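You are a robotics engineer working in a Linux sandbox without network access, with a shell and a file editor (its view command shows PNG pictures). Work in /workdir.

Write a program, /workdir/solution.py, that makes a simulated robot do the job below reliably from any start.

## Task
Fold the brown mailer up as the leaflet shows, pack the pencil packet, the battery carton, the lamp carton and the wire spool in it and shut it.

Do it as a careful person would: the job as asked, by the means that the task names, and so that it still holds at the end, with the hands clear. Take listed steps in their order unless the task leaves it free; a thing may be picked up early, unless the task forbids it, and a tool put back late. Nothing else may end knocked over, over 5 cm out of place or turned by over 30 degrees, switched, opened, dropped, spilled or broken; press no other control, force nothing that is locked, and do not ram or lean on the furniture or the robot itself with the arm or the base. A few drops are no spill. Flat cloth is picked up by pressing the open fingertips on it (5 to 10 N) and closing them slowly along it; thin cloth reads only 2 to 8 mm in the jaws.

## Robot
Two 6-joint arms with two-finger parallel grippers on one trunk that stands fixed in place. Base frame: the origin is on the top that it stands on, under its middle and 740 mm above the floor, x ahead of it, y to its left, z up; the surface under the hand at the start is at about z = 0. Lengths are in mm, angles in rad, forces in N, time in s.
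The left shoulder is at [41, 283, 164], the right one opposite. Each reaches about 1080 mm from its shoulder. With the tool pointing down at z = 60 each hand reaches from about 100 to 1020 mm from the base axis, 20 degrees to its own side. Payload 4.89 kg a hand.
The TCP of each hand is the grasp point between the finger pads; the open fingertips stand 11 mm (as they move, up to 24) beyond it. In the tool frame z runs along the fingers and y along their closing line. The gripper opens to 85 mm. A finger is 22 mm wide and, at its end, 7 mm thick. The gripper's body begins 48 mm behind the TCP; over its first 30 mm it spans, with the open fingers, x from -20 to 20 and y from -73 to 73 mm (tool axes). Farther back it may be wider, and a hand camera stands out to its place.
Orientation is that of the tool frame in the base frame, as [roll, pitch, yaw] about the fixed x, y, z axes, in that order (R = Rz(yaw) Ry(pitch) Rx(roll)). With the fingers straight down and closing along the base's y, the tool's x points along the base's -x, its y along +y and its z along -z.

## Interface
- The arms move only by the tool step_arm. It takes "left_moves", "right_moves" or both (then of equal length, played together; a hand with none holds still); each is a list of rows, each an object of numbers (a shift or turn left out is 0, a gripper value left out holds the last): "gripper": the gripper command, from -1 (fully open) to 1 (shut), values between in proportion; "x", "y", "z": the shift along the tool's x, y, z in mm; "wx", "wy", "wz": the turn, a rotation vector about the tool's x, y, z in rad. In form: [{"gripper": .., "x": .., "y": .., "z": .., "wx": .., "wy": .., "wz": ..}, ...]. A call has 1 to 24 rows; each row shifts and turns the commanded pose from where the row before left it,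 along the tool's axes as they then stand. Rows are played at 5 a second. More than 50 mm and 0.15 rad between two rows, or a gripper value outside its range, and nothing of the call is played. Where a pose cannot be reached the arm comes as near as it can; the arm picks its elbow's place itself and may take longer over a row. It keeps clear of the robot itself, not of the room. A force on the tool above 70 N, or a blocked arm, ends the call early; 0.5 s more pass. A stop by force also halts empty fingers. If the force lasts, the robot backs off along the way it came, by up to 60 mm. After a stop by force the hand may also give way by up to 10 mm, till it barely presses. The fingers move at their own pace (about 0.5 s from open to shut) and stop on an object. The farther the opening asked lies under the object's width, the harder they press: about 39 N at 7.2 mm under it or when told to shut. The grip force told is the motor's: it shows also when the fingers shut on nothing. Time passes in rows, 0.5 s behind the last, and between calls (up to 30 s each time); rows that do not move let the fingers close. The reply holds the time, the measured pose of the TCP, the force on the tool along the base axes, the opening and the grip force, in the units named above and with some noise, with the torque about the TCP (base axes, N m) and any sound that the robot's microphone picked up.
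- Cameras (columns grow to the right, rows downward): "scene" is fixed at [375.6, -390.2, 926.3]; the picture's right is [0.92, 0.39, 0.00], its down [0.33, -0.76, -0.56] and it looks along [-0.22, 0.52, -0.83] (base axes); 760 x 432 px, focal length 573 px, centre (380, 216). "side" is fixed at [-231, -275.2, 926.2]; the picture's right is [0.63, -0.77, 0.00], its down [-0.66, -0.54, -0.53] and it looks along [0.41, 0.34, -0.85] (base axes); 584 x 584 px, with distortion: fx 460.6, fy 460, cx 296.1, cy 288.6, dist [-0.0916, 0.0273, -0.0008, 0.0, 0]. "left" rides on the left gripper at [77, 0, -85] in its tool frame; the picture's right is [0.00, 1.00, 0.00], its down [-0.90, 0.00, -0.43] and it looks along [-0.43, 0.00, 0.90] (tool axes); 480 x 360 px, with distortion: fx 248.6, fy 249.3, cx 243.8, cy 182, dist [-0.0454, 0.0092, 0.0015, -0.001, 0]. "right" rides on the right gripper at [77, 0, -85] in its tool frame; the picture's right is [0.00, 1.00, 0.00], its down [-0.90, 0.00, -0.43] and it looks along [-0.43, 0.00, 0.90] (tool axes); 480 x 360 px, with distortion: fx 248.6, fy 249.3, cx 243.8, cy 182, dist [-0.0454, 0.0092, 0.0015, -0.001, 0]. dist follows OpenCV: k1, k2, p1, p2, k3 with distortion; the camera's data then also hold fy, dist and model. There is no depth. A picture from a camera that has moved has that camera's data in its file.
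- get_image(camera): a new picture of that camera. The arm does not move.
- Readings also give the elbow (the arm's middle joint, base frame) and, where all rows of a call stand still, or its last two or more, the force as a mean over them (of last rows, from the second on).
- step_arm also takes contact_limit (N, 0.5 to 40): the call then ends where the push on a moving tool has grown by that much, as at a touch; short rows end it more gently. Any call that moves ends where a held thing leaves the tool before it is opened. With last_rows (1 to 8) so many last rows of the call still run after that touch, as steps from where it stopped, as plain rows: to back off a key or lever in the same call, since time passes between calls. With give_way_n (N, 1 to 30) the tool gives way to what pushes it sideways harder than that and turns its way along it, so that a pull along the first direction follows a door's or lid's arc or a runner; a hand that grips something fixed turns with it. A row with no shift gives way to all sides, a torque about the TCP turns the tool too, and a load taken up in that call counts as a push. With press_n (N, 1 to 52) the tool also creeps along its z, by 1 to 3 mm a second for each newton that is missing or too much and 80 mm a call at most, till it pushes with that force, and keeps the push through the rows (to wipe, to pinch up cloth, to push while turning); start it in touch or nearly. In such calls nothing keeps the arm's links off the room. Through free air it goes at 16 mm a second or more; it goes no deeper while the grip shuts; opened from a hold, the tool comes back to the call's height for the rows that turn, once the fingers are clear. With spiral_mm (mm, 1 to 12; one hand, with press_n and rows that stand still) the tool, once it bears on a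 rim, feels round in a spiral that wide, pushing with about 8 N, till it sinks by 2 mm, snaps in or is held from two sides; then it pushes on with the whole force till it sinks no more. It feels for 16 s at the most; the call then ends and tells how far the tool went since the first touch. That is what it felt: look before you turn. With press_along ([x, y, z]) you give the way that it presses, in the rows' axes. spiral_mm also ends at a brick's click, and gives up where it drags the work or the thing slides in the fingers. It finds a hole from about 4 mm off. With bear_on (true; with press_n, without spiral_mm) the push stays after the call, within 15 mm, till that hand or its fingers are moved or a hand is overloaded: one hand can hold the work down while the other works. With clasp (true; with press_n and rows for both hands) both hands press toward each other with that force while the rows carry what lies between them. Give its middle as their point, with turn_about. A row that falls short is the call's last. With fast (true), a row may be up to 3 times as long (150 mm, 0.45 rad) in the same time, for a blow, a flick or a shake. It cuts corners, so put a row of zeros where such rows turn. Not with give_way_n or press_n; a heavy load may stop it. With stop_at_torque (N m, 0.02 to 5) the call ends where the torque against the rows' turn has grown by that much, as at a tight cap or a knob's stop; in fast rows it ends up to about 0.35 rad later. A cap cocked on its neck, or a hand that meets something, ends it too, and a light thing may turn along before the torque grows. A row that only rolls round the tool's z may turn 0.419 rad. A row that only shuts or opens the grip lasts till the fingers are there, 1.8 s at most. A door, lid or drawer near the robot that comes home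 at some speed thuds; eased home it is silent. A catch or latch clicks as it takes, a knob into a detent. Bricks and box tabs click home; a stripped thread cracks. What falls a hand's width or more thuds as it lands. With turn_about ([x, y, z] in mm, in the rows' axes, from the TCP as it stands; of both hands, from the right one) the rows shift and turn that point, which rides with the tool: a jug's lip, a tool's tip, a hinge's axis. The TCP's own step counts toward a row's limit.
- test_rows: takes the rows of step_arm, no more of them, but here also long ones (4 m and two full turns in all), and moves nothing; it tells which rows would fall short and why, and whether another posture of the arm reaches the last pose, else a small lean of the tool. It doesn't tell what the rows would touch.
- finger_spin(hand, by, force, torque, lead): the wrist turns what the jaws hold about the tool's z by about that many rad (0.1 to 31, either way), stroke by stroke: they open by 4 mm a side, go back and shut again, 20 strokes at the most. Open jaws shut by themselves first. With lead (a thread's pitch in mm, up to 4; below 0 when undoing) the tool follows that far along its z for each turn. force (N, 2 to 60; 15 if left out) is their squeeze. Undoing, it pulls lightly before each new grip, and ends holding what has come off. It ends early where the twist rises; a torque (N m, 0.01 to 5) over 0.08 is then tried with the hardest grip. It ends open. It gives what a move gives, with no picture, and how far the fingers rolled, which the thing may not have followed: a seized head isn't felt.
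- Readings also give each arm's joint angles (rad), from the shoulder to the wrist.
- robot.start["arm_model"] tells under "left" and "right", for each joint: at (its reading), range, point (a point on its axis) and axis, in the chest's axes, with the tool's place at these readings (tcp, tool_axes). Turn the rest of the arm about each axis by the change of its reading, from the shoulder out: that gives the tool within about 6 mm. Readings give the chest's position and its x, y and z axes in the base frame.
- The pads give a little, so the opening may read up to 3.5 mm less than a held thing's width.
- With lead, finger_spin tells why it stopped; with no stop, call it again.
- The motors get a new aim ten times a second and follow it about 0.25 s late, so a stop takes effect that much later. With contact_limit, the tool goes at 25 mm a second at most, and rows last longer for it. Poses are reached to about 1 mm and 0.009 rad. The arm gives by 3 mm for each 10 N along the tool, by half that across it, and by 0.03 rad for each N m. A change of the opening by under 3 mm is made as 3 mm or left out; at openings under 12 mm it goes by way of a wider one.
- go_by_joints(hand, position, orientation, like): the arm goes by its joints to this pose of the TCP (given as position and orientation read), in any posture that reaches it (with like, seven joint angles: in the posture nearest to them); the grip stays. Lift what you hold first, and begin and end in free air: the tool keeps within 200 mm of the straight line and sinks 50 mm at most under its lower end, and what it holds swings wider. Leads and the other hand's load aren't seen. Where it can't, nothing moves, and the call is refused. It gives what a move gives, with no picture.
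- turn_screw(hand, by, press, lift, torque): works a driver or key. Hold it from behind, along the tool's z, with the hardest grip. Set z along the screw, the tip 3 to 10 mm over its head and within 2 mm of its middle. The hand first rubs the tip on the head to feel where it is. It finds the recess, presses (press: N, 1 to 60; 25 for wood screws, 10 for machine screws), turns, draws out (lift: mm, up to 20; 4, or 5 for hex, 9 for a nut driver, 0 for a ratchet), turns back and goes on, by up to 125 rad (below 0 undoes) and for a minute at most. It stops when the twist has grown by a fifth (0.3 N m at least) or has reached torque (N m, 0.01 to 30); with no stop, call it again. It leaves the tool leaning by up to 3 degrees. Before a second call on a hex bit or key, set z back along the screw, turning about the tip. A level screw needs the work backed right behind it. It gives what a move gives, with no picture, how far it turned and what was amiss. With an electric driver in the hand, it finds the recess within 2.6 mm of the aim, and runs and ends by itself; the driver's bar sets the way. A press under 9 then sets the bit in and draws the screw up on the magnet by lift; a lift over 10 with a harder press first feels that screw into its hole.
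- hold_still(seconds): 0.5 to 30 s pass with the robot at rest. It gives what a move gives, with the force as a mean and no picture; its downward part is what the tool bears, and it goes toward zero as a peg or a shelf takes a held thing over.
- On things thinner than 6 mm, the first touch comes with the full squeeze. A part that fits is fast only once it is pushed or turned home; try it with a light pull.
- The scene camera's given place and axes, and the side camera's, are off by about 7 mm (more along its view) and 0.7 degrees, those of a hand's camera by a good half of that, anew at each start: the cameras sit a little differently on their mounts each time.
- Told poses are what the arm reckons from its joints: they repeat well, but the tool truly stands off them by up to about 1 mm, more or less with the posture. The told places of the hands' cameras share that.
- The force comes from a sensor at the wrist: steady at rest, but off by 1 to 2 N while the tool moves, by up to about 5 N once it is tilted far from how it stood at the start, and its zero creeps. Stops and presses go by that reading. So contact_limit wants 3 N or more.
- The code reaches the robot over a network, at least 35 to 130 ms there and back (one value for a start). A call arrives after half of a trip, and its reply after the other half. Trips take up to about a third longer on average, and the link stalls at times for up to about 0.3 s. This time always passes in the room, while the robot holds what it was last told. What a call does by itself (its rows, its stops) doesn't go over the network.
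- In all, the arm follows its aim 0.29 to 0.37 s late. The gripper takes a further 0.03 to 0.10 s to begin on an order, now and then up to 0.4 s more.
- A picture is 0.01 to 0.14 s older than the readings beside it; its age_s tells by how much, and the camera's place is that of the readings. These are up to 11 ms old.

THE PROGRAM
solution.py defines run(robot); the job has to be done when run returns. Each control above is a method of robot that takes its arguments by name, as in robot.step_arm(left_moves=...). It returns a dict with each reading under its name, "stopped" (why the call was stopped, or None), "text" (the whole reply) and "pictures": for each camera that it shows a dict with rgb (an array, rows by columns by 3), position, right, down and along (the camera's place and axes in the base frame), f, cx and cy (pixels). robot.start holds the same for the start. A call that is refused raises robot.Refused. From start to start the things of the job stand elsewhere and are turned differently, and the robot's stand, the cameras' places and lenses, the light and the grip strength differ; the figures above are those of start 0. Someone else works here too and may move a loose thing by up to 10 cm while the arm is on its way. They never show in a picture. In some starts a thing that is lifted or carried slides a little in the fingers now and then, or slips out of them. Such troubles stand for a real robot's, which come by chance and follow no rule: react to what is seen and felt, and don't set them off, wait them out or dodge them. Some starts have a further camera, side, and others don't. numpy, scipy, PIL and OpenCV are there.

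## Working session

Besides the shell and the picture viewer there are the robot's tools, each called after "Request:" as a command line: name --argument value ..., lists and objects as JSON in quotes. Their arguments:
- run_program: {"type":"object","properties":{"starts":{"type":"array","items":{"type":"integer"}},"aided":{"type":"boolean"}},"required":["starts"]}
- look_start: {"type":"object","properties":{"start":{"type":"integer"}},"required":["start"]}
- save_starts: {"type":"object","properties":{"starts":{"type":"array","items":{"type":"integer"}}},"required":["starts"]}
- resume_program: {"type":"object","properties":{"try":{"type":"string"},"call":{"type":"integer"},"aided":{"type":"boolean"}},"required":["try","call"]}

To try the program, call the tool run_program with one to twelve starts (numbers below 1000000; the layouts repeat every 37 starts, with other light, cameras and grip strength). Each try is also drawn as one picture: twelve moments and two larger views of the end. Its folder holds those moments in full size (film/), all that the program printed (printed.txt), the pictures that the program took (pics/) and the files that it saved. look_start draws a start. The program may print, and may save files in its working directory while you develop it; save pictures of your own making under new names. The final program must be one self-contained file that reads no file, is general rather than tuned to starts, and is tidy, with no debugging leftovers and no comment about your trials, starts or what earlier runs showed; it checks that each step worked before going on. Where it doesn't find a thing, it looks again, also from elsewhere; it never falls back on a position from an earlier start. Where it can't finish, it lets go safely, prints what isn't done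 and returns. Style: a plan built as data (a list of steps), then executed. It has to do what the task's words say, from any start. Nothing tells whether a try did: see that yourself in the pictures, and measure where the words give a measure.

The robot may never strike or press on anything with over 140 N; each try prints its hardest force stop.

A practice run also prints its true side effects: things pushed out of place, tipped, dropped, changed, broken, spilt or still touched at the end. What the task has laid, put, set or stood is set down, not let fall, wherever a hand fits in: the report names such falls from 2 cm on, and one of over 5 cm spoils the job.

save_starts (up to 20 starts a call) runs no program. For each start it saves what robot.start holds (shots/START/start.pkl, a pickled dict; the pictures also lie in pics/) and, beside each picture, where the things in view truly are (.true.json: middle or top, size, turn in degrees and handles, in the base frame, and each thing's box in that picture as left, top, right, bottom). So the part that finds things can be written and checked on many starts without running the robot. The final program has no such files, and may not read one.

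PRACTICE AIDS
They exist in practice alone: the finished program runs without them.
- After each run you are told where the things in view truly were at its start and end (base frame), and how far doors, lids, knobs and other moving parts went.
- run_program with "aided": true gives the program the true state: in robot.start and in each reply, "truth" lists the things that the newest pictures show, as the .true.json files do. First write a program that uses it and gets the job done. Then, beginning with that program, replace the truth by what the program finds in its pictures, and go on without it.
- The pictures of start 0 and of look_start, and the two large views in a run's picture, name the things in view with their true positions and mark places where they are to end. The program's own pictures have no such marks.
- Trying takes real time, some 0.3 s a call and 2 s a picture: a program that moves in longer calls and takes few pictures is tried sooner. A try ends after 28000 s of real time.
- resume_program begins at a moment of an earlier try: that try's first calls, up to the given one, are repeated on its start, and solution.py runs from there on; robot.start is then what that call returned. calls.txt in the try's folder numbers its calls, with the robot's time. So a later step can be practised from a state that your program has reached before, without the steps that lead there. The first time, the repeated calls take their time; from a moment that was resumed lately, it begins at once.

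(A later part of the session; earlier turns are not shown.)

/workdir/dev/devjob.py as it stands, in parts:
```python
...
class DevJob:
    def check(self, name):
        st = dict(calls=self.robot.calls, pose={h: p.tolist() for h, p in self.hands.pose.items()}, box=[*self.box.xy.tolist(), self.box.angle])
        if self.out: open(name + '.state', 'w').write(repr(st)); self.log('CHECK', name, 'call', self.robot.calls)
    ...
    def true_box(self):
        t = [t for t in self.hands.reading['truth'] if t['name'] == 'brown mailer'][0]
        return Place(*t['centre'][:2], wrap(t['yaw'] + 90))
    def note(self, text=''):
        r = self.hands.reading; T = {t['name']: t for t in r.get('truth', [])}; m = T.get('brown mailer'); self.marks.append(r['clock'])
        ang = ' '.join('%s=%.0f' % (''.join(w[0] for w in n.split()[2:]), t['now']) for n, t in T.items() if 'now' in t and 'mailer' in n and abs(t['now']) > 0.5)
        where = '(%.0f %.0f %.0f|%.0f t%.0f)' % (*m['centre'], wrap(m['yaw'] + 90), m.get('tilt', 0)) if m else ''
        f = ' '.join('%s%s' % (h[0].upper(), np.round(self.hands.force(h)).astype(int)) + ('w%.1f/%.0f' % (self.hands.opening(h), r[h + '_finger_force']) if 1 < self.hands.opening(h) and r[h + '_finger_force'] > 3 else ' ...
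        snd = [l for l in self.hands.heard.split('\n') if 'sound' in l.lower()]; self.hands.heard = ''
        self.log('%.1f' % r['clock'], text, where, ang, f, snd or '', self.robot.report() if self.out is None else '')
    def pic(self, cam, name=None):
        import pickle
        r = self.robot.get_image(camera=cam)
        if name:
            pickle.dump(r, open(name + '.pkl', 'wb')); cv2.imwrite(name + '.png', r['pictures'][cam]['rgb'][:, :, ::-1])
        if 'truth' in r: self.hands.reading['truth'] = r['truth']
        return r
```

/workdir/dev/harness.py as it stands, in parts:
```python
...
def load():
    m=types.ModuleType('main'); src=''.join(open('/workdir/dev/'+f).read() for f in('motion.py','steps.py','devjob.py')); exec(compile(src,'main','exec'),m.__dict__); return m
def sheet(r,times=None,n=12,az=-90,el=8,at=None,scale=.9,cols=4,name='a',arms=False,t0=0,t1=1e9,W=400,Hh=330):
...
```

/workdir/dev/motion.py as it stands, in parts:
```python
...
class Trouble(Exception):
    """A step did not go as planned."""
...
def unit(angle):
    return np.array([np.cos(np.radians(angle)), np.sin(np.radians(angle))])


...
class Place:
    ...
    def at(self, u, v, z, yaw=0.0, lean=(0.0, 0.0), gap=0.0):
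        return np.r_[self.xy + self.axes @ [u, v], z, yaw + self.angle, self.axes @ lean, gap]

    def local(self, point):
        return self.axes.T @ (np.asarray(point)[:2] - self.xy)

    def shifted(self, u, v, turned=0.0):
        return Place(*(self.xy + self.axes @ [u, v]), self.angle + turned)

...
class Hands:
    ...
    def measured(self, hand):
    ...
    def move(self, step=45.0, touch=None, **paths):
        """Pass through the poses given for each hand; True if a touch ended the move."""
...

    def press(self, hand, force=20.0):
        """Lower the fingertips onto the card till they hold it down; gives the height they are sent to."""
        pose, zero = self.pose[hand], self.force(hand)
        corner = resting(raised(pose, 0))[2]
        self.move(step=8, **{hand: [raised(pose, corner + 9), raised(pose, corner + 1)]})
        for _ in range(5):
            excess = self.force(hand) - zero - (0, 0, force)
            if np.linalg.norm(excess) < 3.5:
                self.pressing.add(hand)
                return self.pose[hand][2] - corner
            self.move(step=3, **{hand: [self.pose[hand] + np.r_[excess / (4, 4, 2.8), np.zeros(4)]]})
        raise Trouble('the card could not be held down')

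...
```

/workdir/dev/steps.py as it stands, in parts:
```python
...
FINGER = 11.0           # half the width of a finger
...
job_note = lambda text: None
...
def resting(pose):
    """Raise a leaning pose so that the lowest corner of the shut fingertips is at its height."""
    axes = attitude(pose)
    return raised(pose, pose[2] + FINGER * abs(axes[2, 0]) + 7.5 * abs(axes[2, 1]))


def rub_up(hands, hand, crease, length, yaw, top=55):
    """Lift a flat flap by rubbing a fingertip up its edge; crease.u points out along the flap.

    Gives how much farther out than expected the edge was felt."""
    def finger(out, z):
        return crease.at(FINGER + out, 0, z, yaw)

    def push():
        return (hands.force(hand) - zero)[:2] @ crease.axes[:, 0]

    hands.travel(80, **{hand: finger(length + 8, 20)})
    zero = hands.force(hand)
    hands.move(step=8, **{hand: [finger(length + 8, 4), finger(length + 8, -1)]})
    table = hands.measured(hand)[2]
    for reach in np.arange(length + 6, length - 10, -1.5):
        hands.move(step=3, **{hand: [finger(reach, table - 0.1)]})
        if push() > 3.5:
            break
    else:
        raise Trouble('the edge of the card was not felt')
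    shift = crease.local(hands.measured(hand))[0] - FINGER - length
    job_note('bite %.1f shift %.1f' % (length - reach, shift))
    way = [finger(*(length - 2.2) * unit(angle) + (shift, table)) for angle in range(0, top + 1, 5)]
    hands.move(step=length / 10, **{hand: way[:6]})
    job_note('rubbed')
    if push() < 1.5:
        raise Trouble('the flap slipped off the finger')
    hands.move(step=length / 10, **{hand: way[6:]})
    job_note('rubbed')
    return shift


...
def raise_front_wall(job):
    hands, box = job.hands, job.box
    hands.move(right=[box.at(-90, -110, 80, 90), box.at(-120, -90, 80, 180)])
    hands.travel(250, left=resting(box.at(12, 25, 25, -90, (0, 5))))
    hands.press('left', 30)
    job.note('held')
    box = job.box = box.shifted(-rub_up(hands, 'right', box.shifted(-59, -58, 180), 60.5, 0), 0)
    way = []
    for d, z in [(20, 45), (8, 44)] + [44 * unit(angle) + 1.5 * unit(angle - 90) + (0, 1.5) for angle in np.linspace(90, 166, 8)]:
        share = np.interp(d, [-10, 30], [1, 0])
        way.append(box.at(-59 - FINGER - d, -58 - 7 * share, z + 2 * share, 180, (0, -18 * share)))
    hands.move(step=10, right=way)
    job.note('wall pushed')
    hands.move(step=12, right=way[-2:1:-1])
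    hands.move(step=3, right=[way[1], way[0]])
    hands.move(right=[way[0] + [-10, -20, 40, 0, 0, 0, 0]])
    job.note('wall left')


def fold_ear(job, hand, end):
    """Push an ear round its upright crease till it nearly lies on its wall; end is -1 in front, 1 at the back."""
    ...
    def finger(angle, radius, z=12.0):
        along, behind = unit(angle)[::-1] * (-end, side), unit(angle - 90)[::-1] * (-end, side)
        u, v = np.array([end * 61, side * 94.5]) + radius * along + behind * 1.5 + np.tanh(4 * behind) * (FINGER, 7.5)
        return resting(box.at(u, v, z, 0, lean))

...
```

```bash
cd /workdir/dev
python - <<'E'
s=open('motion.py').read()
s=s.replace('def press(self, hand, force=20.0):','def press(self, hand, force=20.0, brace=(0.0, 0.0)):').replace("zero - (0, 0, force)","zero - (*brace, force)")
open('motion.py','w').write(s)
s=open('steps.py').read()
a=s.index("    for reach in np.arange(length + 6"); b=s.index("    hands.move(step=length / 10, **{hand: way[:6]})")
s=s[:a]+'''    reach = length + 7.5
    while push() < force - 1:
        reach -= min(2.0, (force - push()) / 4)
        if reach < length - 14:
            raise Trouble('the edge of the card was not felt')
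        hands.move(step=3, **{hand: [finger(reach, table - 0.1)]})
    shift = crease.local(hands.measured(hand))[0] - FINGER - length
    job_note('bite %.1f shift %.1f' % (length + shift - reach, shift))
    way = [finger(*(reach - shift) * unit(angle) + (shift, table)) for angle in range(5, top + 1, 5)]
'''+s[b:]
s=s.replace("def rub_up(hands, hand, crease, length, yaw, top=55):","def rub_up(hands, hand, crease, length, yaw, force=9.0, top=55):").replace("way[:6]","way[:5]").replace("way[6:]","way[5:]")
s=s.replace("resting(box.at(12, 25, 25, -90, (0, 5))))\n    hands.press('left', 30)","resting(box.at(12, 12, 25, -90, (0, 5))))\n    hands.press('left', 36, 8 * box.axes[:, 0])")
s=s.replace("box.shifted(-59, -58, 180), 60.5, 0)","box.shifted(-59, -55, 180), 60.5, 0, 13)").replace("-58 - 7 * share","-55 - 15 * share")
open('steps.py','w').write(s)
E
./mk 024 back <<'E'
job.pic('side'); job.box=job.true_box()
raise_front_wall(job); job.check('front')
job.box=job.true_box()
fold_ear(job,'right',-1); fold_ear(job,'right',1); job.check('ears')
job.pic('right','a'); job.pic('side','b'); job.note()
E
```

```text
(no output)
```

Request:
resume_program --try "024_start2" --call 47 --aided true

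```text
start 2: the program ran to its end; ended at 162 s after 30 calls; force stops 1, the hardest at 70 N; side effects: kit box is still touched; kit box front is still touched; picture: runs/038_start2/film.png
truly, at the start (base frame, mm): brown mailer middle [158.0, 210.0, 2.0], turned -99.0 degrees; pencil packet middle [211.0, -168.0, 13.0], turned -87.0 degrees; brown mailer inside top [162.0, 209.0, 3.0], turned -99.0 degrees; battery carton middle [149.0, -156.0, 14.0], turned -95.0 degrees; lamp carton middle [86.0, -178.0, 13.0], turned -84.0 degrees; wire spool middle [21.0, -159.0, 14.0], turned -90.0 degrees; mailer leaflet middle [551.0, 135.0, 133.0], turned -109.0 degrees; brown mailer tuck flap middle [420.0, 169.0, 2.0], turned to -0.0 degrees (shut 90.0, open 0.0); brown mailer lid middle [335.0, 182.0, 2.0], turned to -0.0 degrees (shut 90.0, open 0.0); brown mailer left lid wing middle [353.0, 291.0, 2.0], turned to 0.0 degrees (shut 90.0, open 0.0); brown mailer right lid wing middle [319.0, 73.0, 2.0], turned to 0.0 degrees (shut 90.0, open 0.0); calculator middle [620.0, -475.0, 10.0], turned -102.0 degrees; brown mailer back wall middle [248.0, 196.0, 2.0], turned to -0.0 degrees (shut 90.0, open 0.0); brown mailer left back ear middle [265.0, 316.0, 2.0], turned to 0.0 degrees (shut 90.0, open 0.0); brown mailer right back ear middle [227.0, 76.0, 2.0], turned to 0.0 degrees (shut 90.0, open 0.0); orange t-shirt middle [359.0, -441.0, 39.0], its own corners (two of the hem, then the upper outer ends) [[419.0, -417.0, 5.0], [368.0, -464.0, 5.0], [251.0, -430.0, 5.0], [334.0, -402.0, 5.0]], the middle of its top edge [343.0, -419.0, 80.0], 17% lying open
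truly, at the end (base frame, mm): brown mailer middle [255.0, 214.0, 1.0], turned -92.0 degrees; pencil packet middle [211.0, -168.0, 13.0], turned -87.0 degrees; brown mailer inside top [259.0, 214.0, 3.0], turned -92.0 degrees; battery carton middle [149.0, -156.0, 14.0], turned -95.0 degrees; lamp carton middle [86.0, -178.0, 13.0], turned -84.0 degrees; wire spool middle [21.0, -159.0, 14.0], turned -90.0 degrees; brown mailer right front ear middle [201.0, 101.0, 34.0], turned to -37.3 degrees (shut 90.0, open 0.0); brown mailer right outer wall middle [249.0, 84.0, 2.0], turned to 0.4 degrees (shut 90.0, open 0.0); brown mailer front wall middle [218.0, 216.0, 24.0], turned to 134.6 degrees (shut 90.0, open 0.0); brown mailer right wall top middle [248.0, 50.0, 2.0], turned to 0.4 degrees (shut 90.0, open 0.0); brown mailer back wall middle [327.0, 211.0, 30.0], turned to 65.4 degrees (shut 90.0, open 0.0); brown mailer right back ear middle [323.0, 90.0, 28.0], turned to -5.2 degrees (shut 90.0, open 0.0); brown mailer right inner wall middle [246.0, 15.0, 2.0], turned to -0.2 degrees (shut 90.0, open 0.0); brown mailer left front ear middle [216.0, 336.0, 28.0], turned to -16.8 degrees (shut 90.0, open 0.0); brown mailer left outer wall middle [260.0, 344.0, 2.0], turned to 0.5 degrees (shut 90.0, open 0.0); brown mailer lid middle [378.0, 209.0, 102.0], turned to -17.1 degrees (shut 90.0, open 0.0)
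truly, parts that move: brown mailer tuck flap turns from 90 (shut) to 0 (open) degrees: -0 at the start, -0 to 11.9 on the way, 11.9 at the end; brown mailer lid turns from 90 (shut) to 0 (open) degrees: -0 at the start, -17.2 to -0 on the way, -17.1 at the end; brown mailer left lid wing turns from 90 (shut) to 0 (open) degrees: 0 at the start, 0 to 0.4 on the way, 0.4 at the end; brown mailer right lid wing turns from 90 (shut) to 0 (open) degrees: 0 at the start, 0 to 0.4 on the way, 0.4 at the end; brown mailer back wall turns from 90 (shut) to 0 (open) degrees: -0 at the start, -0 to 70.3 on the way, 65.4 at the end; brown mailer left back ear turns from 90 (shut) to 0 (open) degrees: 0 at the start, -5.3 to 0 on the way, -5.3 at the end; brown mailer right back ear turns from 90 (shut) to 0 (open) degrees: 0 at the start, -5.3 to 0 on the way, -5.2 at the end; brown mailer right outer wall turns from 90 (shut) to 0 (open) degrees: 0.1 at the start, 0.1 to 0.7 on the way, 0.4 at the end
```

```bash
cd /workdir/dev; ./L | cut -c1-220
```

```text
112.2 held (249 197 2|-12 t0) bw=70 lbe=-5 l=-17 rbe=-5 L[ 7  0 36] R[ 0 -1  0]  
120.2 bite 4.2 shift 2.7 (249 197 2|-12 t0) bw=70 lbe=-5 l=-17 rbe=-5 L[ 7  0 36] R[-12   4   3]  
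122.0 rubbed (249 196 2|-12 t0) bw=70 fw=21 lbe=-5 l=-17 rbe=-5 L[ 8 -1 36] R[-14   3   0]  
123.9 rubbed (249 196 2|-12 t0) bw=70 fw=54 lbe=-5 l=-17 rbe=-5 L[ 9 -3 35] R[-6  2  3]  
127.2 wall pushed (249 197 2|-12 t0) rfe=-27 fw=148 bw=70 lfe=-27 rbe=-5 lbe=-5 l=-17 L[ 8 -4 35] R[-11  -5  26]  
133.2 wall left (249 197 2|-12 t0) fw=136 bw=70 rfe=-16 lfe=-16 lbe=-5 l=-17 rbe=-5 L[ 7 -3 36] R[1 0 0]  
CHECK front call 68
147.5 ear pushed (258 202 2|-2 t0) fw=141 rfe=-18 bw=67 lfe=-18 low=1 rwt=1 lbe=-5 l=-17 rbe=-5 L[12  9 35] R[ 1 -1 -1]  
154.5 ear left (259 200 2|0 t0) fw=141 bw=67 rfe=-17 lfe=-19 low=1 row=1 lbe=-5 l=-17 L[10  2 36] R[ 1 -1  0]  
TROUBLE stopped in row 23 (left hand): the force on the tool passed its limit at 70 N (the readings are from after the stop); the commanded pose is now the measured one []
161.6 trouble (254 214 2|-2 t0) rfe=-37 fw=135 bw=65 rbe=-5 lfe=-17 l=-17 L[-2  0 12] R[ 1 -2  0]  
```

```bash
cd /workdir; ls dev runs | head -80
```

```text
dev:
L
S
base0.py
base1.py
cam.py
devjob.py
harness.py
kin.py
localsim.py
mk
motion.py
reach.py
steps.py
t0.py
t1.py
t2.py
t3.py

runs:
002_start0
003_start2
004_start2
005_start2
006_start2
007_start2
008_start15
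009_start2
010_start2
011_start2
012_start2
013_start2
014_start2
015_start2
016_start2
017_start2
018_start2
019_start2
020_start2
021_start2
022_start2
023_start2
024_start2
025_start2
026_start2
027_start2
028_start2
029_start2
030_start2
031_start2
032_start2
033_start2
034_start2
035_start2
036_start2
037_start2
038_start2
```

```bash
cd /workdir; cat dev/motion.py; cat dev/devjob.py; cat dev/mk
```

```text
import numpy as np
import cv2

HANDS = ('left', 'right')
OPEN = 85.0


class Trouble(Exception):
    """A step did not go as planned."""


# ---------------------------------------------------------------- poses

def turn(vector):
    """Rotation matrix of a rotation vector in degrees."""
    return cv2.Rodrigues(np.radians(np.array(vector, float)))[0]


def turn_vector(matrix):
    return cv2.Rodrigues(matrix)[0].ravel()


def unit(angle):
    return np.array([np.cos(np.radians(angle)), np.sin(np.radians(angle))])


def wrap(angle, period=360.0):
    return (angle + period / 2) % period - period / 2


def tip_length(gap):
    """How far the fingertips stand beyond the TCP at this opening."""
    return np.sqrt(57.5 ** 2 - (gap / 2 - 5.7) ** 2) - 33.3


def attitude(pose):
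    """Tool axes of a pose: [x, y, z of the fingertips, yaw, lean to x, lean to y, opening]."""
    return turn([-pose[5], pose[4], 0]) @ turn([0, 0, pose[3]]) @ np.diag([-1.0, 1.0, -1.0])


def tool_frame(pose):
    axes = attitude(pose)
    return pose[:3] - tip_length(pose[6]) * axes[:, 2], axes


def raised(pose, z):
    return np.r_[pose[:2], z, pose[3:]]


class Place:
    """A frame on the table; for the mailer, u points to the lid and v to the left."""

    def __init__(self, x, y, angle):
        self.xy = np.array([x, y], float)
        self.angle = float(angle)
        self.axes = turn([0, 0, angle])[:2, :2]

    def at(self, u, v, z, yaw=0.0, lean=(0.0, 0.0), gap=0.0):
        return np.r_[self.xy + self.axes @ [u, v], z, yaw + self.angle, self.axes @ lean, gap]

    def local(self, point):
        return self.axes.T @ (np.asarray(point)[:2] - self.xy)

    def shifted(self, u, v, turned=0.0):
        return Place(*(self.xy + self.axes @ [u, v]), self.angle + turned)

    def toward(self, other, share):
        return Place(*(self.xy + share * (other.xy - self.xy)), self.angle + share * (other.angle - self.angle))


TABLE = Place(0, 0, 0)


# ---------------------------------------------------------------- the two hands

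class Hands:
    """Moves the hands through lists of poses and keeps track of where they were sent."""

    def __init__(self, robot):
        self.robot = robot
        self.reading = robot.start
        self.heard = ''
        self.pressing = set()
        self.pose = {hand: np.r_[np.zeros(6), OPEN] for hand in HANDS}
        for hand in HANDS:
            self.pose[hand] = self.measured(hand)

    def measured(self, hand):
        roll, pitch, yaw = np.degrees(self.reading[hand + '_orientation'])
        axes = turn([0, 0, yaw]) @ turn([0, pitch, 0]) @ turn([roll, 0, 0])
        back = -axes[:, 2]
        lean = back[:2] * np.degrees(1 / np.sinc(np.arccos(min(back[2], 1.0)) / np.pi))
        camera = turn([lean[1], -lean[0], 0]) @ -axes[:, 0]
        old = self.pose[hand]
        yaw = old[3] + wrap(np.degrees(np.arctan2(camera[1], camera[0])) - old[3])
        return np.r_[self.reading[hand + '_position'] - tip_length(old[6]) * back, yaw, lean, old[6]]

    def force(self, hand):
        return np.array(self.reading[hand + '_force'])

    def opening(self, hand):
        return self.reading[hand + '_gripper_width']

    def move(self, step=45.0, touch=None, **paths):
        """Pass through the poses given for each hand; True if a touch ended the move."""
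        self.pressing -= set(paths)
        tracks = {hand: [self.pose[hand]] for hand in paths}
        for goals in zip(*paths.values()):
            count = max(self.rows_needed(tracks[hand][-1], goal, step) for hand, goal in zip(paths, goals))
            for hand, goal in zip(paths, goals):
                tracks[hand] += list(np.linspace(tracks[hand][-1], goal, count + 1)[1:])
        rows = {hand: [self.row(a, b) for a, b in zip(track, track[1:])] for hand, track in tracks.items()}
        total = len(next(iter(rows.values())))
        for first in range(0, total, 24):
            last = min(first + 24, total)
            call = {hand + '_moves': rows[hand][first:last] for hand in rows}
            if touch:
                call['contact_limit'] = touch
            self.reading = self.robot.step_arm(**call)
            self.heard += self.reading['text']
            for hand in rows:
                self.pose[hand] = tracks[hand][last]
            stopped = self.reading['stopped']
            astray = [hand for hand in rows if self.is_astray(hand)]
            if stopped or astray:
                holding = {hand: [self.pose[hand]] for hand in self.pressing}
                for hand in HANDS if stopped else astray:
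                    self.pose[hand] = self.measured(hand)
                if stopped and touch:
                    if holding:
                        self.move(step=4, **holding)
                        self.pressing |= set(holding)
                    return True
                raise Trouble(stopped or f'the {astray[0]} hand fell short of its pose')
        return False

    def is_astray(self, hand):
        miss = np.linalg.norm(self.measured(hand)[:3] - self.pose[hand][:3])
        return miss > 5 + 0.4 * np.linalg.norm(self.force(hand))

    @staticmethod
    def rows_needed(start, goal, step):
        change = goal - start
        angle = np.hypot(abs(change[3]), np.linalg.norm(change[4:6]))
        return int(max(1, np.ceil(np.linalg.norm(change[:3]) / step), np.ceil(angle / min(7.0, 0.5 * step))))

    @staticmethod
    def row(start, goal):
        (p0, r0), (p1, r1) = tool_frame(start), tool_frame(goal)
        values = np.r_[r0.T @ (p1 - p0), turn_vector(r0.T @ r1)]
        row = dict(zip(('x', 'y', 'z', 'wx', 'wy', 'wz'), map(float, values)))
        row['gripper'] = float(np.clip(1 - goal[6] / 42.6, -1, 1))
        return row

    def travel(self, over, **goals):
        """Go up to a height, across, and down to the goals."""
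        paths = {}
        for hand, goal in goals.items():
            now = self.pose[hand]
            paths[hand] = [raised(now, max(now[2], over)), raised(goal, max(goal[2], over)), goal]
        self.move(**paths)

    def lift(self, hand, z):
        self.move(**{hand: [raised(self.pose[hand], z)]})

    def press(self, hand, force=20.0, brace=(0.0, 0.0)):
        """Lower the fingertips onto the card till they hold it down; gives the height they are sent to."""
        pose, zero = self.pose[hand], self.force(hand)
        corner = resting(raised(pose, 0))[2]
        self.move(step=8, **{hand: [raised(pose, corner + 9), raised(pose, corner + 1)]})
        for _ in range(5):
            excess = self.force(hand) - zero - (*brace, force)
            if np.linalg.norm(excess) < 3.5:
                self.pressing.add(hand)
                return self.pose[hand][2] - corner
            self.move(step=3, **{hand: [self.pose[hand] + np.r_[excess / (4, 4, 2.8), np.zeros(4)]]})
        raise Trouble('the card could not be held down')

    def grip(self, hand, least, most):
        """Shut the fingers firmly on something whose thickness lies in this range."""
        shut = np.r_[self.pose[hand][:6], 0]
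        for _ in range(3):
            self.move(**{hand: [shut]})
            width = self.opening(hand)
            if self.reading[hand + '_finger_force'] > 28:
                break
            self.move(**{hand: [np.r_[shut[:6], max(width + 6, 12)]]})
        if not least <= width <= most:
            raise Trouble(f'the {hand} fingers shut to {width:.0f} mm')

np.set_printoptions(suppress=True, linewidth=200)


class Counter:
    def __init__(self, robot): self._r = robot; self.calls = 0; self.start = robot.start; self.Refused = robot.Refused
    def __getattr__(self, name):
        f = getattr(self._r, name)
        def call(*a, **k):
            self.calls += name != 'report'
            return f(*a, **k)
        return call


class DevJob:
    def check(self, name):
        st = dict(calls=self.robot.calls, pose={h: p.tolist() for h, p in self.hands.pose.items()}, box=[*self.box.xy.tolist(), self.box.angle])
        if self.out: open(name + '.state', 'w').write(repr(st)); self.log('CHECK', name, 'call', self.robot.calls)
    def resume(self, st):
        self.robot.calls = st['calls']; self.hands.pose = {h: np.array(p) for h, p in st['pose'].items()}; self.box = Place(*st['box'])
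    def __init__(self, robot, out=None):
        robot = Counter(robot); globals()['job_note'] = self.note
        self.robot = robot; self.hands = Hands(robot); self.out = out; self.box = None; self.marks = []
        self.verbose = False; inner = self.hands.move
        def move(*a, **k):
            try: return inner(*a, **k)
            finally:
                if self.verbose:
                    H = self.hands
                    self.note('   ' + ' '.join('%s%s%s w%.1f' % (h[0], np.round(H.pose[h][:3], 1), np.round(H.measured(h)[:3] - H.pose[h][:3], 1), H.opening(h)) for h in HANDS if h in k or np.linalg.norm(H.force(h)) > 4) + ' ' + (H.reading['stopped'] or '')[:self.verbose])
        self.hands.move = move
    def log(self, *a):
        print(*a, file=self.out, flush=True)
    def true_box(self):
        t = [t for t in self.hands.reading['truth'] if t['name'] == 'brown mailer'][0]
        return Place(*t['centre'][:2], wrap(t['yaw'] + 90))
    def note(self, text=''):
        r = self.hands.reading; T = {t['name']: t for t in r.get('truth', [])}; m = T.get('brown mailer'); self.marks.append(r['clock'])
        ang = ' '.join('%s=%.0f' % (''.join(w[0] for w in n.split()[2:]), t['now']) for n, t in T.items() if 'now' in t and 'mailer' in n and abs(t['now']) > 0.5)
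        where = '(%.0f %.0f %.0f|%.0f t%.0f)' % (*m['centre'], wrap(m['yaw'] + 90), m.get('tilt', 0)) if m else ''
        f = ' '.join('%s%s' % (h[0].upper(), np.round(self.hands.force(h)).astype(int)) + ('w%.1f/%.0f' % (self.hands.opening(h), r[h + '_finger_force']) if 1 < self.hands.opening(h) and r[h + '_finger_force'] > 3 else '') for h in HANDS)
        snd = [l for l in self.hands.heard.split('\n') if 'sound' in l.lower()]; self.hands.heard = ''
        self.log('%.1f' % r['clock'], text, where, ang, f, snd or '', self.robot.report() if self.out is None else '')
    def pic(self, cam, name=None):
        import pickle
        r = self.robot.get_image(camera=cam)
        if name:
            pickle.dump(r, open(name + '.pkl', 'wb')); cv2.imwrite(name + '.png', r['pictures'][cam]['rgb'][:, :, ::-1])
        if 'truth' in r: self.hands.reading['truth'] = r['truth']
        return r
#!/bin/bash
# usage: mk [run-number state-name] < body of run()
cd /workdir/dev; { cat motion.py steps.py devjob.py; echo; echo; echo 'def run(robot):'; echo "    job = DevJob(robot, open('log.txt', 'w')); hands = job.hands"
if [ -n "$1" ]; then echo "    job.resume($(cat ../runs/$1*/$2.state))"; fi
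echo '    try:'; sed 's/^/        /'; echo '    except Trouble as e:'; echo "        job.log('TROUBLE', e, [l for l in hands.reading['text'].split('\\n') if 'reach' in l]); job.note('trouble')"; } > ../solution.py
```

```bash
cd /workdir; cat dev/steps.py
```

```text
# ---------------------------------------------------------------- folding

FINGER = 11.0           # half the width of a finger
FLAT_PLACE = Place(115, 200, -12)
WALL_PLACE = Place(258, 195, -12)
PACK_PLACE = Place(245, 62, -18)
SIDE = {'left': 1, 'right': -1}


job_note = lambda text: None


def other(hand):
    return 'right' if hand == 'left' else 'left'


def by_edge(pose, side=1):
    """Shift a pose so that the fingertips' edge away from the camera (-1) or toward it (1) is at its point."""
    return np.r_[pose[:3] - side * FINGER * attitude(pose)[:, 0], pose[3:]]


def resting(pose):
    """Raise a leaning pose so that the lowest corner of the shut fingertips is at its height."""
    axes = attitude(pose)
    return raised(pose, pose[2] + FINGER * abs(axes[2, 0]) + 7.5 * abs(axes[2, 1]))


def rub_up(hands, hand, crease, length, yaw, force=9.0, top=55):
    """Lift a flat flap by rubbing a fingertip up its edge; crease.u points out along the flap.

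    Gives how much farther out than expected the edge was felt."""
    def finger(out, z):
        return crease.at(FINGER + out, 0, z, yaw)

    def push():
        return (hands.force(hand) - zero)[:2] @ crease.axes[:, 0]

    hands.travel(80, **{hand: finger(length + 8, 20)})
    zero = hands.force(hand)
    hands.move(step=8, **{hand: [finger(length + 8, 4), finger(length + 8, -1)]})
    table = hands.measured(hand)[2]
    reach = length + 7.5
    while push() < force - 1:
        reach -= min(2.0, (force - push()) / 4)
        if reach < length - 14:
            raise Trouble('the edge of the card was not felt')
        hands.move(step=3, **{hand: [finger(reach, table - 0.1)]})
    shift = crease.local(hands.measured(hand))[0] - FINGER - length
    job_note('bite %.1f shift %.1f' % (length + shift - reach, shift))
    way = [finger(*(reach - shift) * unit(angle) + (shift, table)) for angle in range(5, top + 1, 5)]
    hands.move(step=length / 10, **{hand: way[:5]})
    job_note('rubbed')
    if push() < 1.5:
        raise Trouble('the flap slipped off the finger')
    hands.move(step=length / 10, **{hand: way[5:]})
    job_note('rubbed')
    return shift


def push_arc(length, top):
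    """(distance from the crease, height) of a fingertip that gets behind a lifted flap and pushes it over."""
    rising = [length * unit(angle) - (1, 13) for angle in (20, 28, 36, 44, 52)]
    radius = 0.75 * length
    over = [radius * unit(angle) + 1.5 * unit(angle - 90) + (0, 1.5) for angle in np.linspace(90, top, int(top - 80) // 10 + 1)]
    return [(length + 6, 5)] + rising + [(0.4 * length, radius - 3)] + over


def slide_blank(job):
    """Draw the flat blank away from the leaflet till a finger has room at the end of its tuck flap."""
    hands, box = job.hands, job.box
    excess = box.at(309, 0, 0)[0] - 380
    if excess > 0:
        start = box.at(178, -30, 20, 90)
        hands.travel(120, right=start)
        start[2] = hands.press('right', 12)
        hands.move(step=15, right=[start - np.r_[(excess + 10) / 0.72, np.zeros(6)]])
        hands.lift('right', 30)
        job.note('dragged')


def lift_flap(job):
    hands, box = job.hands, job.box
    v = np.clip(-20 - 1.2 * box.angle, -40, 10)
    hands.travel(60, right=resting(TABLE.at(*box.at(158, v, 30)[:3], 90 + box.angle, (-18, -18))))
    hands.press('right')
    box = job.box = box.shifted(rub_up(hands, 'left', box.shifted(237, v), 54, 0), 0)
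    job.note('flap lifted')
    crease = box.shifted(237 + FINGER, v)
    hands.move(step=12, left=[crease.at(d, np.interp(d, [-10, 30], [25, 0]), z) for d, z in push_arc(54, 110)])
    job.note('flap pushed')
    hands.move(step=15, left=[crease.at(30, 25, 45), crease.at(30, 25, 75)])


def lid_point(box, wall, lid, depth, v=0.0, gap=0.0, tilt=0.0):
    """Pose of the left hand over the lid's end, for these directions of the back wall and the lid."""
    u, z = np.array([59.3, 1.5]) + 63.1 * unit(wall) + 114.6 * unit(lid) - depth * unit(lid - tilt)
    return box.at(u, v, z, -90, (90 - lid + tilt, 0), gap)


def stand_lid(job):
    hands, box = job.hands, job.box
    v = 45
    hands.travel(75, left=box.at(245, v, 7, -90, gap=70))
    hands.move(step=4, left=[box.at(237, v, 7, -90, gap=30), box.at(237, v, 7, -90), box.at(237, v, 7, -90)])
    job.note('flap gripped %.1f' % hands.opening('left'))
    hands.move(right=[raised(hands.pose['right'], 25), box.at(78, -55, 25, 30, (-10, -15))])
    hands.move(step=15, left=[box.toward(FLAT_PLACE, share).at(237, v, 8, -90) for share in np.linspace(0.2, 1, 5)],
               right=[box.toward(FLAT_PLACE, share).at(78, -55, 25, 30, (-10, -15)) for share in np.linspace(0.2, 1, 5)])
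    box = job.box = FLAT_PLACE
    job.note('placed')
    hands.press('right', 14)
    hands.move(step=15, left=[box.at(122.4 + 114.6 * unit(a)[0], v, 7 + 114.6 * unit(a)[1], -90) for a in np.arange(7.5, 91, 7.5)])
    job.note('lid up')
    hands.move(step=5, left=[lid_point(box, 0, 90, -5, v, 12), lid_point(box, 0, 90, -5, v, 12), lid_point(box, 0, 90, 14, v, 12)])
    job.note('slid down')
    hands.move(left=[lid_point(box, 0, 90, 14, v)])
    job.note('first')
    hands.grip('left', 1.5, 6)
    job.note('lid gripped %.1f' % hands.opening('left'))
    hands.lift('right', 25)


def raise_back_wall(job):
    hands, box = job.hands, job.box
    v = 45
    holder = resting(WALL_PLACE.at(-3, -15, 20, 20, (-18, -12)))
    hands.move(step=20, left=[lid_point(WALL_PLACE, 1, 90, 14, v)], right=[holder])
    box = job.box = WALL_PLACE
    hands.press('right')
    job.note('at wall place')
    rising = [(wall, 90, wall / 6) for wall in range(10, 91, 10)] + [(105, 87, 15), (115, 85, 10), (125, 84, 5)]
    hands.move(step=10, left=[lid_point(box, wall, lid, 14, v, tilt=tilt) for wall, lid, tilt in rising])
    job.note('over')
    hands.move(right=[raised(holder, 15), holder + [-30, -60, 30, 0, 0, 0, 0]])
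    hands.move(step=6, left=[lid_point(box, wall, 84, 14, v, tilt=3) for wall in (140, 150, 160)])
    job.note('pressed')
    hands.move(step=8, left=[lid_point(box, wall, lid, 14, v) for wall, lid in ((150, 82), (135, 79), (120, 75), (105, 70), (88, 62))])
    hands.move(left=[lid_point(box, 88, 62, 14, v, 30), lid_point(box, 88, 62, 14, v, 60), lid_point(box, 88, 62, -75, v, 60)])
    job.note('let go')
    job.box = box.shifted(-5, 0)


def raise_front_wall(job):
    hands, box = job.hands, job.box
    hands.move(right=[box.at(-90, -110, 80, 90), box.at(-120, -90, 80, 180)])
    hands.travel(250, left=resting(box.at(12, 12, 25, -90, (0, 5))))
    hands.press('left', 36, 8 * box.axes[:, 0])
    job.note('held')
    box = job.box = box.shifted(-rub_up(hands, 'right', box.shifted(-59, -55, 180), 60.5, 0, 13), 0)
    way = []
    for d, z in [(20, 45), (8, 44)] + [44 * unit(angle) + 1.5 * unit(angle - 90) + (0, 1.5) for angle in np.linspace(90, 166, 8)]:
        share = np.interp(d, [-10, 30], [1, 0])
        way.append(box.at(-59 - FINGER - d, -55 - 15 * share, z + 2 * share, 180, (0, -18 * share)))
    hands.move(step=10, right=way)
    job.note('wall pushed')
    hands.move(step=12, right=way[-2:1:-1])
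    hands.move(step=3, right=[way[1], way[0]])
    hands.move(right=[way[0] + [-10, -20, 40, 0, 0, 0, 0]])
    job.note('wall left')


def fold_ear(job, hand, end):
    """Push an ear round its upright crease till it nearly lies on its wall; end is -1 in front, 1 at the back."""
    hands, box, side = job.hands, job.box, SIDE[hand]
    lean = (-12 if end > 0 else 0, 15 * side)

    def finger(angle, radius, z=12.0):
        along, behind = unit(angle)[::-1] * (-end, side), unit(angle - 90)[::-1] * (-end, side)
        u, v = np.array([end * 61, side * 94.5]) + radius * along + behind * 1.5 + np.tanh(4 * behind) * (FINGER, 7.5)
        return resting(box.at(u, v, z, 0, lean))

    hands.travel(85, **{hand: finger(0, 85, 25)})
    way = [finger(-20, 80), finger(-30, 48)] + [finger(angle, 40) for angle in np.linspace(0, 172, 10)]
    hands.move(step=12, **{hand: way})
    job.note('ear pushed')
    hands.move(step=12, **{hand: [finger(angle, 40) for angle in (150, 130, 110)]})
    hands.move(step=3, **{hand: [finger(95, 40), finger(75, 42)]})
    hands.move(step=15, **{hand: [finger(65, 46), finger(65, 46, 85)]})
    job.note('ear left')


ROLL = [(85, 66, 0, 8), (65, 80, 0, 15), (42, 92, 0, 20), (15, 100, 10, 20), (-10, 99, 40, 20), (-28, 88, 62, 20), (-36, 74, 66, 20), (-37, 62, 56, 20),
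        (-36, 52, 42, 16), (-33, 42, 35, 10), (-26, 33, 27, 5), (-17, 27, 19, 0), (-9, 25, 11, 0)]


def roll_side(job, hand):
    hands, box, side = job.hands, job.box, SIDE[hand]
    shift = rub_up(hands, hand, box.shifted(0, side * 168.5, side * 90), 60, -180 * side) - 2.5
    box = job.box = box.shifted(0, side * shift)
    job.note('side lifted %.1f' % shift)

    def finger(d, z, gap, lean):
        """Pose with the pad edge of the inner finger this far outside the outer wall's crease."""
        yaw = -side * np.interp(d, [40, 100], [0, 90])
        back = np.interp(d, [-30, 0], [0, 11])
        return box.at(0, side * (98.2 + d + back + gap / 2 * unit(lean)[0]), z - gap / 2 * unit(lean)[1], yaw, (0, side * lean), gap)

    for point in ROLL:
        hands.move(step=10, **{hand: [finger(*point)]}); job.note(str(point))
    hands.move(**{hand: [box.at(0, side * 94.5, 25, gap=40)]})
    job.note('opened')


def hold_back_wall(job):
    """Take the back wall by its flat left ear, stand it upright and bear on the card beside it."""
    hands, box = job.hands, job.box
    hands.travel(85, right=resting(box.at(-10, -55, 25, 0, (0, -20))))
    hands.press('right', 15)

    def ear(u, v, z, gap):
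        return resting(box.at(u, v, z, -90, (0, 25), gap))

    hands.move(left=[raised(hands.pose['left'], 85), ear(20, 120, 85, 0), ear(40, 185, 85, 20), ear(65, 185, 15, 50)])
    hands.move(step=10, left=[ear(65, 130, 8, 50), ear(62, 130, 8, 30), ear(59.3, 130, 8, 10)])
    hands.grip('left', 1.5, 6)
    job.note('ear gripped')
    hands.press('left', 25)
    job.note('ear held')
    hands.move(step=20, right=[resting(box.at(-10, -55, 85, 0, (0, -20)))])


def square_front_wall(job):
    hands, box = job.hands, job.box

    def finger(angle, z=50):
        return box.at(-59 - FINGER - 1.5 - z / np.tan(np.radians(angle)), -55, z, 90)

    hands.travel(85, right=finger(52))
    hands.move(step=8, right=[finger(94)])
    job.note('square')
    hands.move(step=2.5, right=[finger(70)])
    job.note('left')


def come_out(job):
    """Bring the hands over the leaflet and out from under the shelf."""
    hands = job.hands
    hands.move(**{hand: [raised(hands.pose[hand], 290)] for hand in HANDS})
    hands.move(left=[TABLE.at(340, 300, 290, gap=OPEN)], right=[TABLE.at(340, -160, 290, gap=OPEN)])
```

```bash
cd /workdir; cat runs/038*/log.txt; ls runs/038* runs/038*/film; cat runs/038*/calls.txt | tail -40
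```

```text
112.2 held (249 197 2|-12 t0) bw=70 lbe=-5 l=-17 rbe=-5 L[ 7  0 36] R[ 0 -1  0]  
120.2 bite 4.2 shift 2.7 (249 197 2|-12 t0) bw=70 lbe=-5 l=-17 rbe=-5 L[ 7  0 36] R[-12   4   3]  
122.0 rubbed (249 196 2|-12 t0) bw=70 fw=21 lbe=-5 l=-17 rbe=-5 L[ 8 -1 36] R[-14   3   0]  
123.9 rubbed (249 196 2|-12 t0) bw=70 fw=54 lbe=-5 l=-17 rbe=-5 L[ 9 -3 35] R[-6  2  3]  
127.2 wall pushed (249 197 2|-12 t0) rfe=-27 fw=148 bw=70 lfe=-27 rbe=-5 lbe=-5 l=-17 L[ 8 -4 35] R[-11  -5  26]  
133.2 wall left (249 197 2|-12 t0) fw=136 bw=70 rfe=-16 lfe=-16 lbe=-5 l=-17 rbe=-5 L[ 7 -3 36] R[1 0 0]  
CHECK front call 68
147.5 ear pushed (258 202 2|-2 t0) fw=141 rfe=-18 bw=67 lfe=-18 low=1 rwt=1 lbe=-5 l=-17 rbe=-5 L[12  9 35] R[ 1 -1 -1]  
154.5 ear left (259 200 2|0 t0) fw=141 bw=67 rfe=-17 lfe=-19 low=1 row=1 lbe=-5 l=-17 L[10  2 36] R[ 1 -1  0]  
TROUBLE stopped in row 23 (left hand): the force on the tool passed its limit at 70 N (the readings are from after the stop); the commanded pose is now the measured one []
161.6 trouble (254 214 2|-2 t0) rfe=-37 fw=135 bw=65 rbe=-5 lfe=-17 l=-17 L[-2  0 12] R[ 1 -2  0]  
runs/038_start2:
calls.txt
film
film.png
front.state
log.txt
pics
printed.txt
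solution.py

runs/038_start2/film:
00_95s.png
01_103s.png
02_109s.png
03_109s.png
04_115s.png
05_122s.png
06_129s.png
07_139s.png
08_146s.png
09_146s.png
10_155s.png
11_162s.png
38 76.9 s step_arm
39 79.3 s step_arm
40 80.7 s step_arm
41 81.8 s step_arm
42 82.8 s step_arm
43 87.8 s step_arm
44 89.2 s step_arm
45 91.4 s step_arm
46 95.2 s step_arm
47 97.4 s step_arm
48 97.5 s get_image
49 103.1 s step_arm
50 106.1 s step_arm
51 107.5 s step_arm
52 109.1 s step_arm
53 110.3 s step_arm
54 111.2 s step_arm
55 112.2 s step_arm
56 113.8 s step_arm
57 115.2 s step_arm
58 116.2 s step_arm
59 117.2 s step_arm
60 118.2 s step_arm
61 119.2 s step_arm
62 120.2 s step_arm
63 122.0 s step_arm
64 123.9 s step_arm
65 127.2 s step_arm
66 129.5 s step_arm
67 131.8 s step_arm
68 133.2 s step_arm
69 138.8 s step_arm
70 140.6 s step_arm
71 146.2 s step_arm
72 147.5 s step_arm
73 149.5 s step_arm
74 152.5 s step_arm
75 154.5 s step_arm
76 156.5 s step_arm
77 161.6 s step_arm
```

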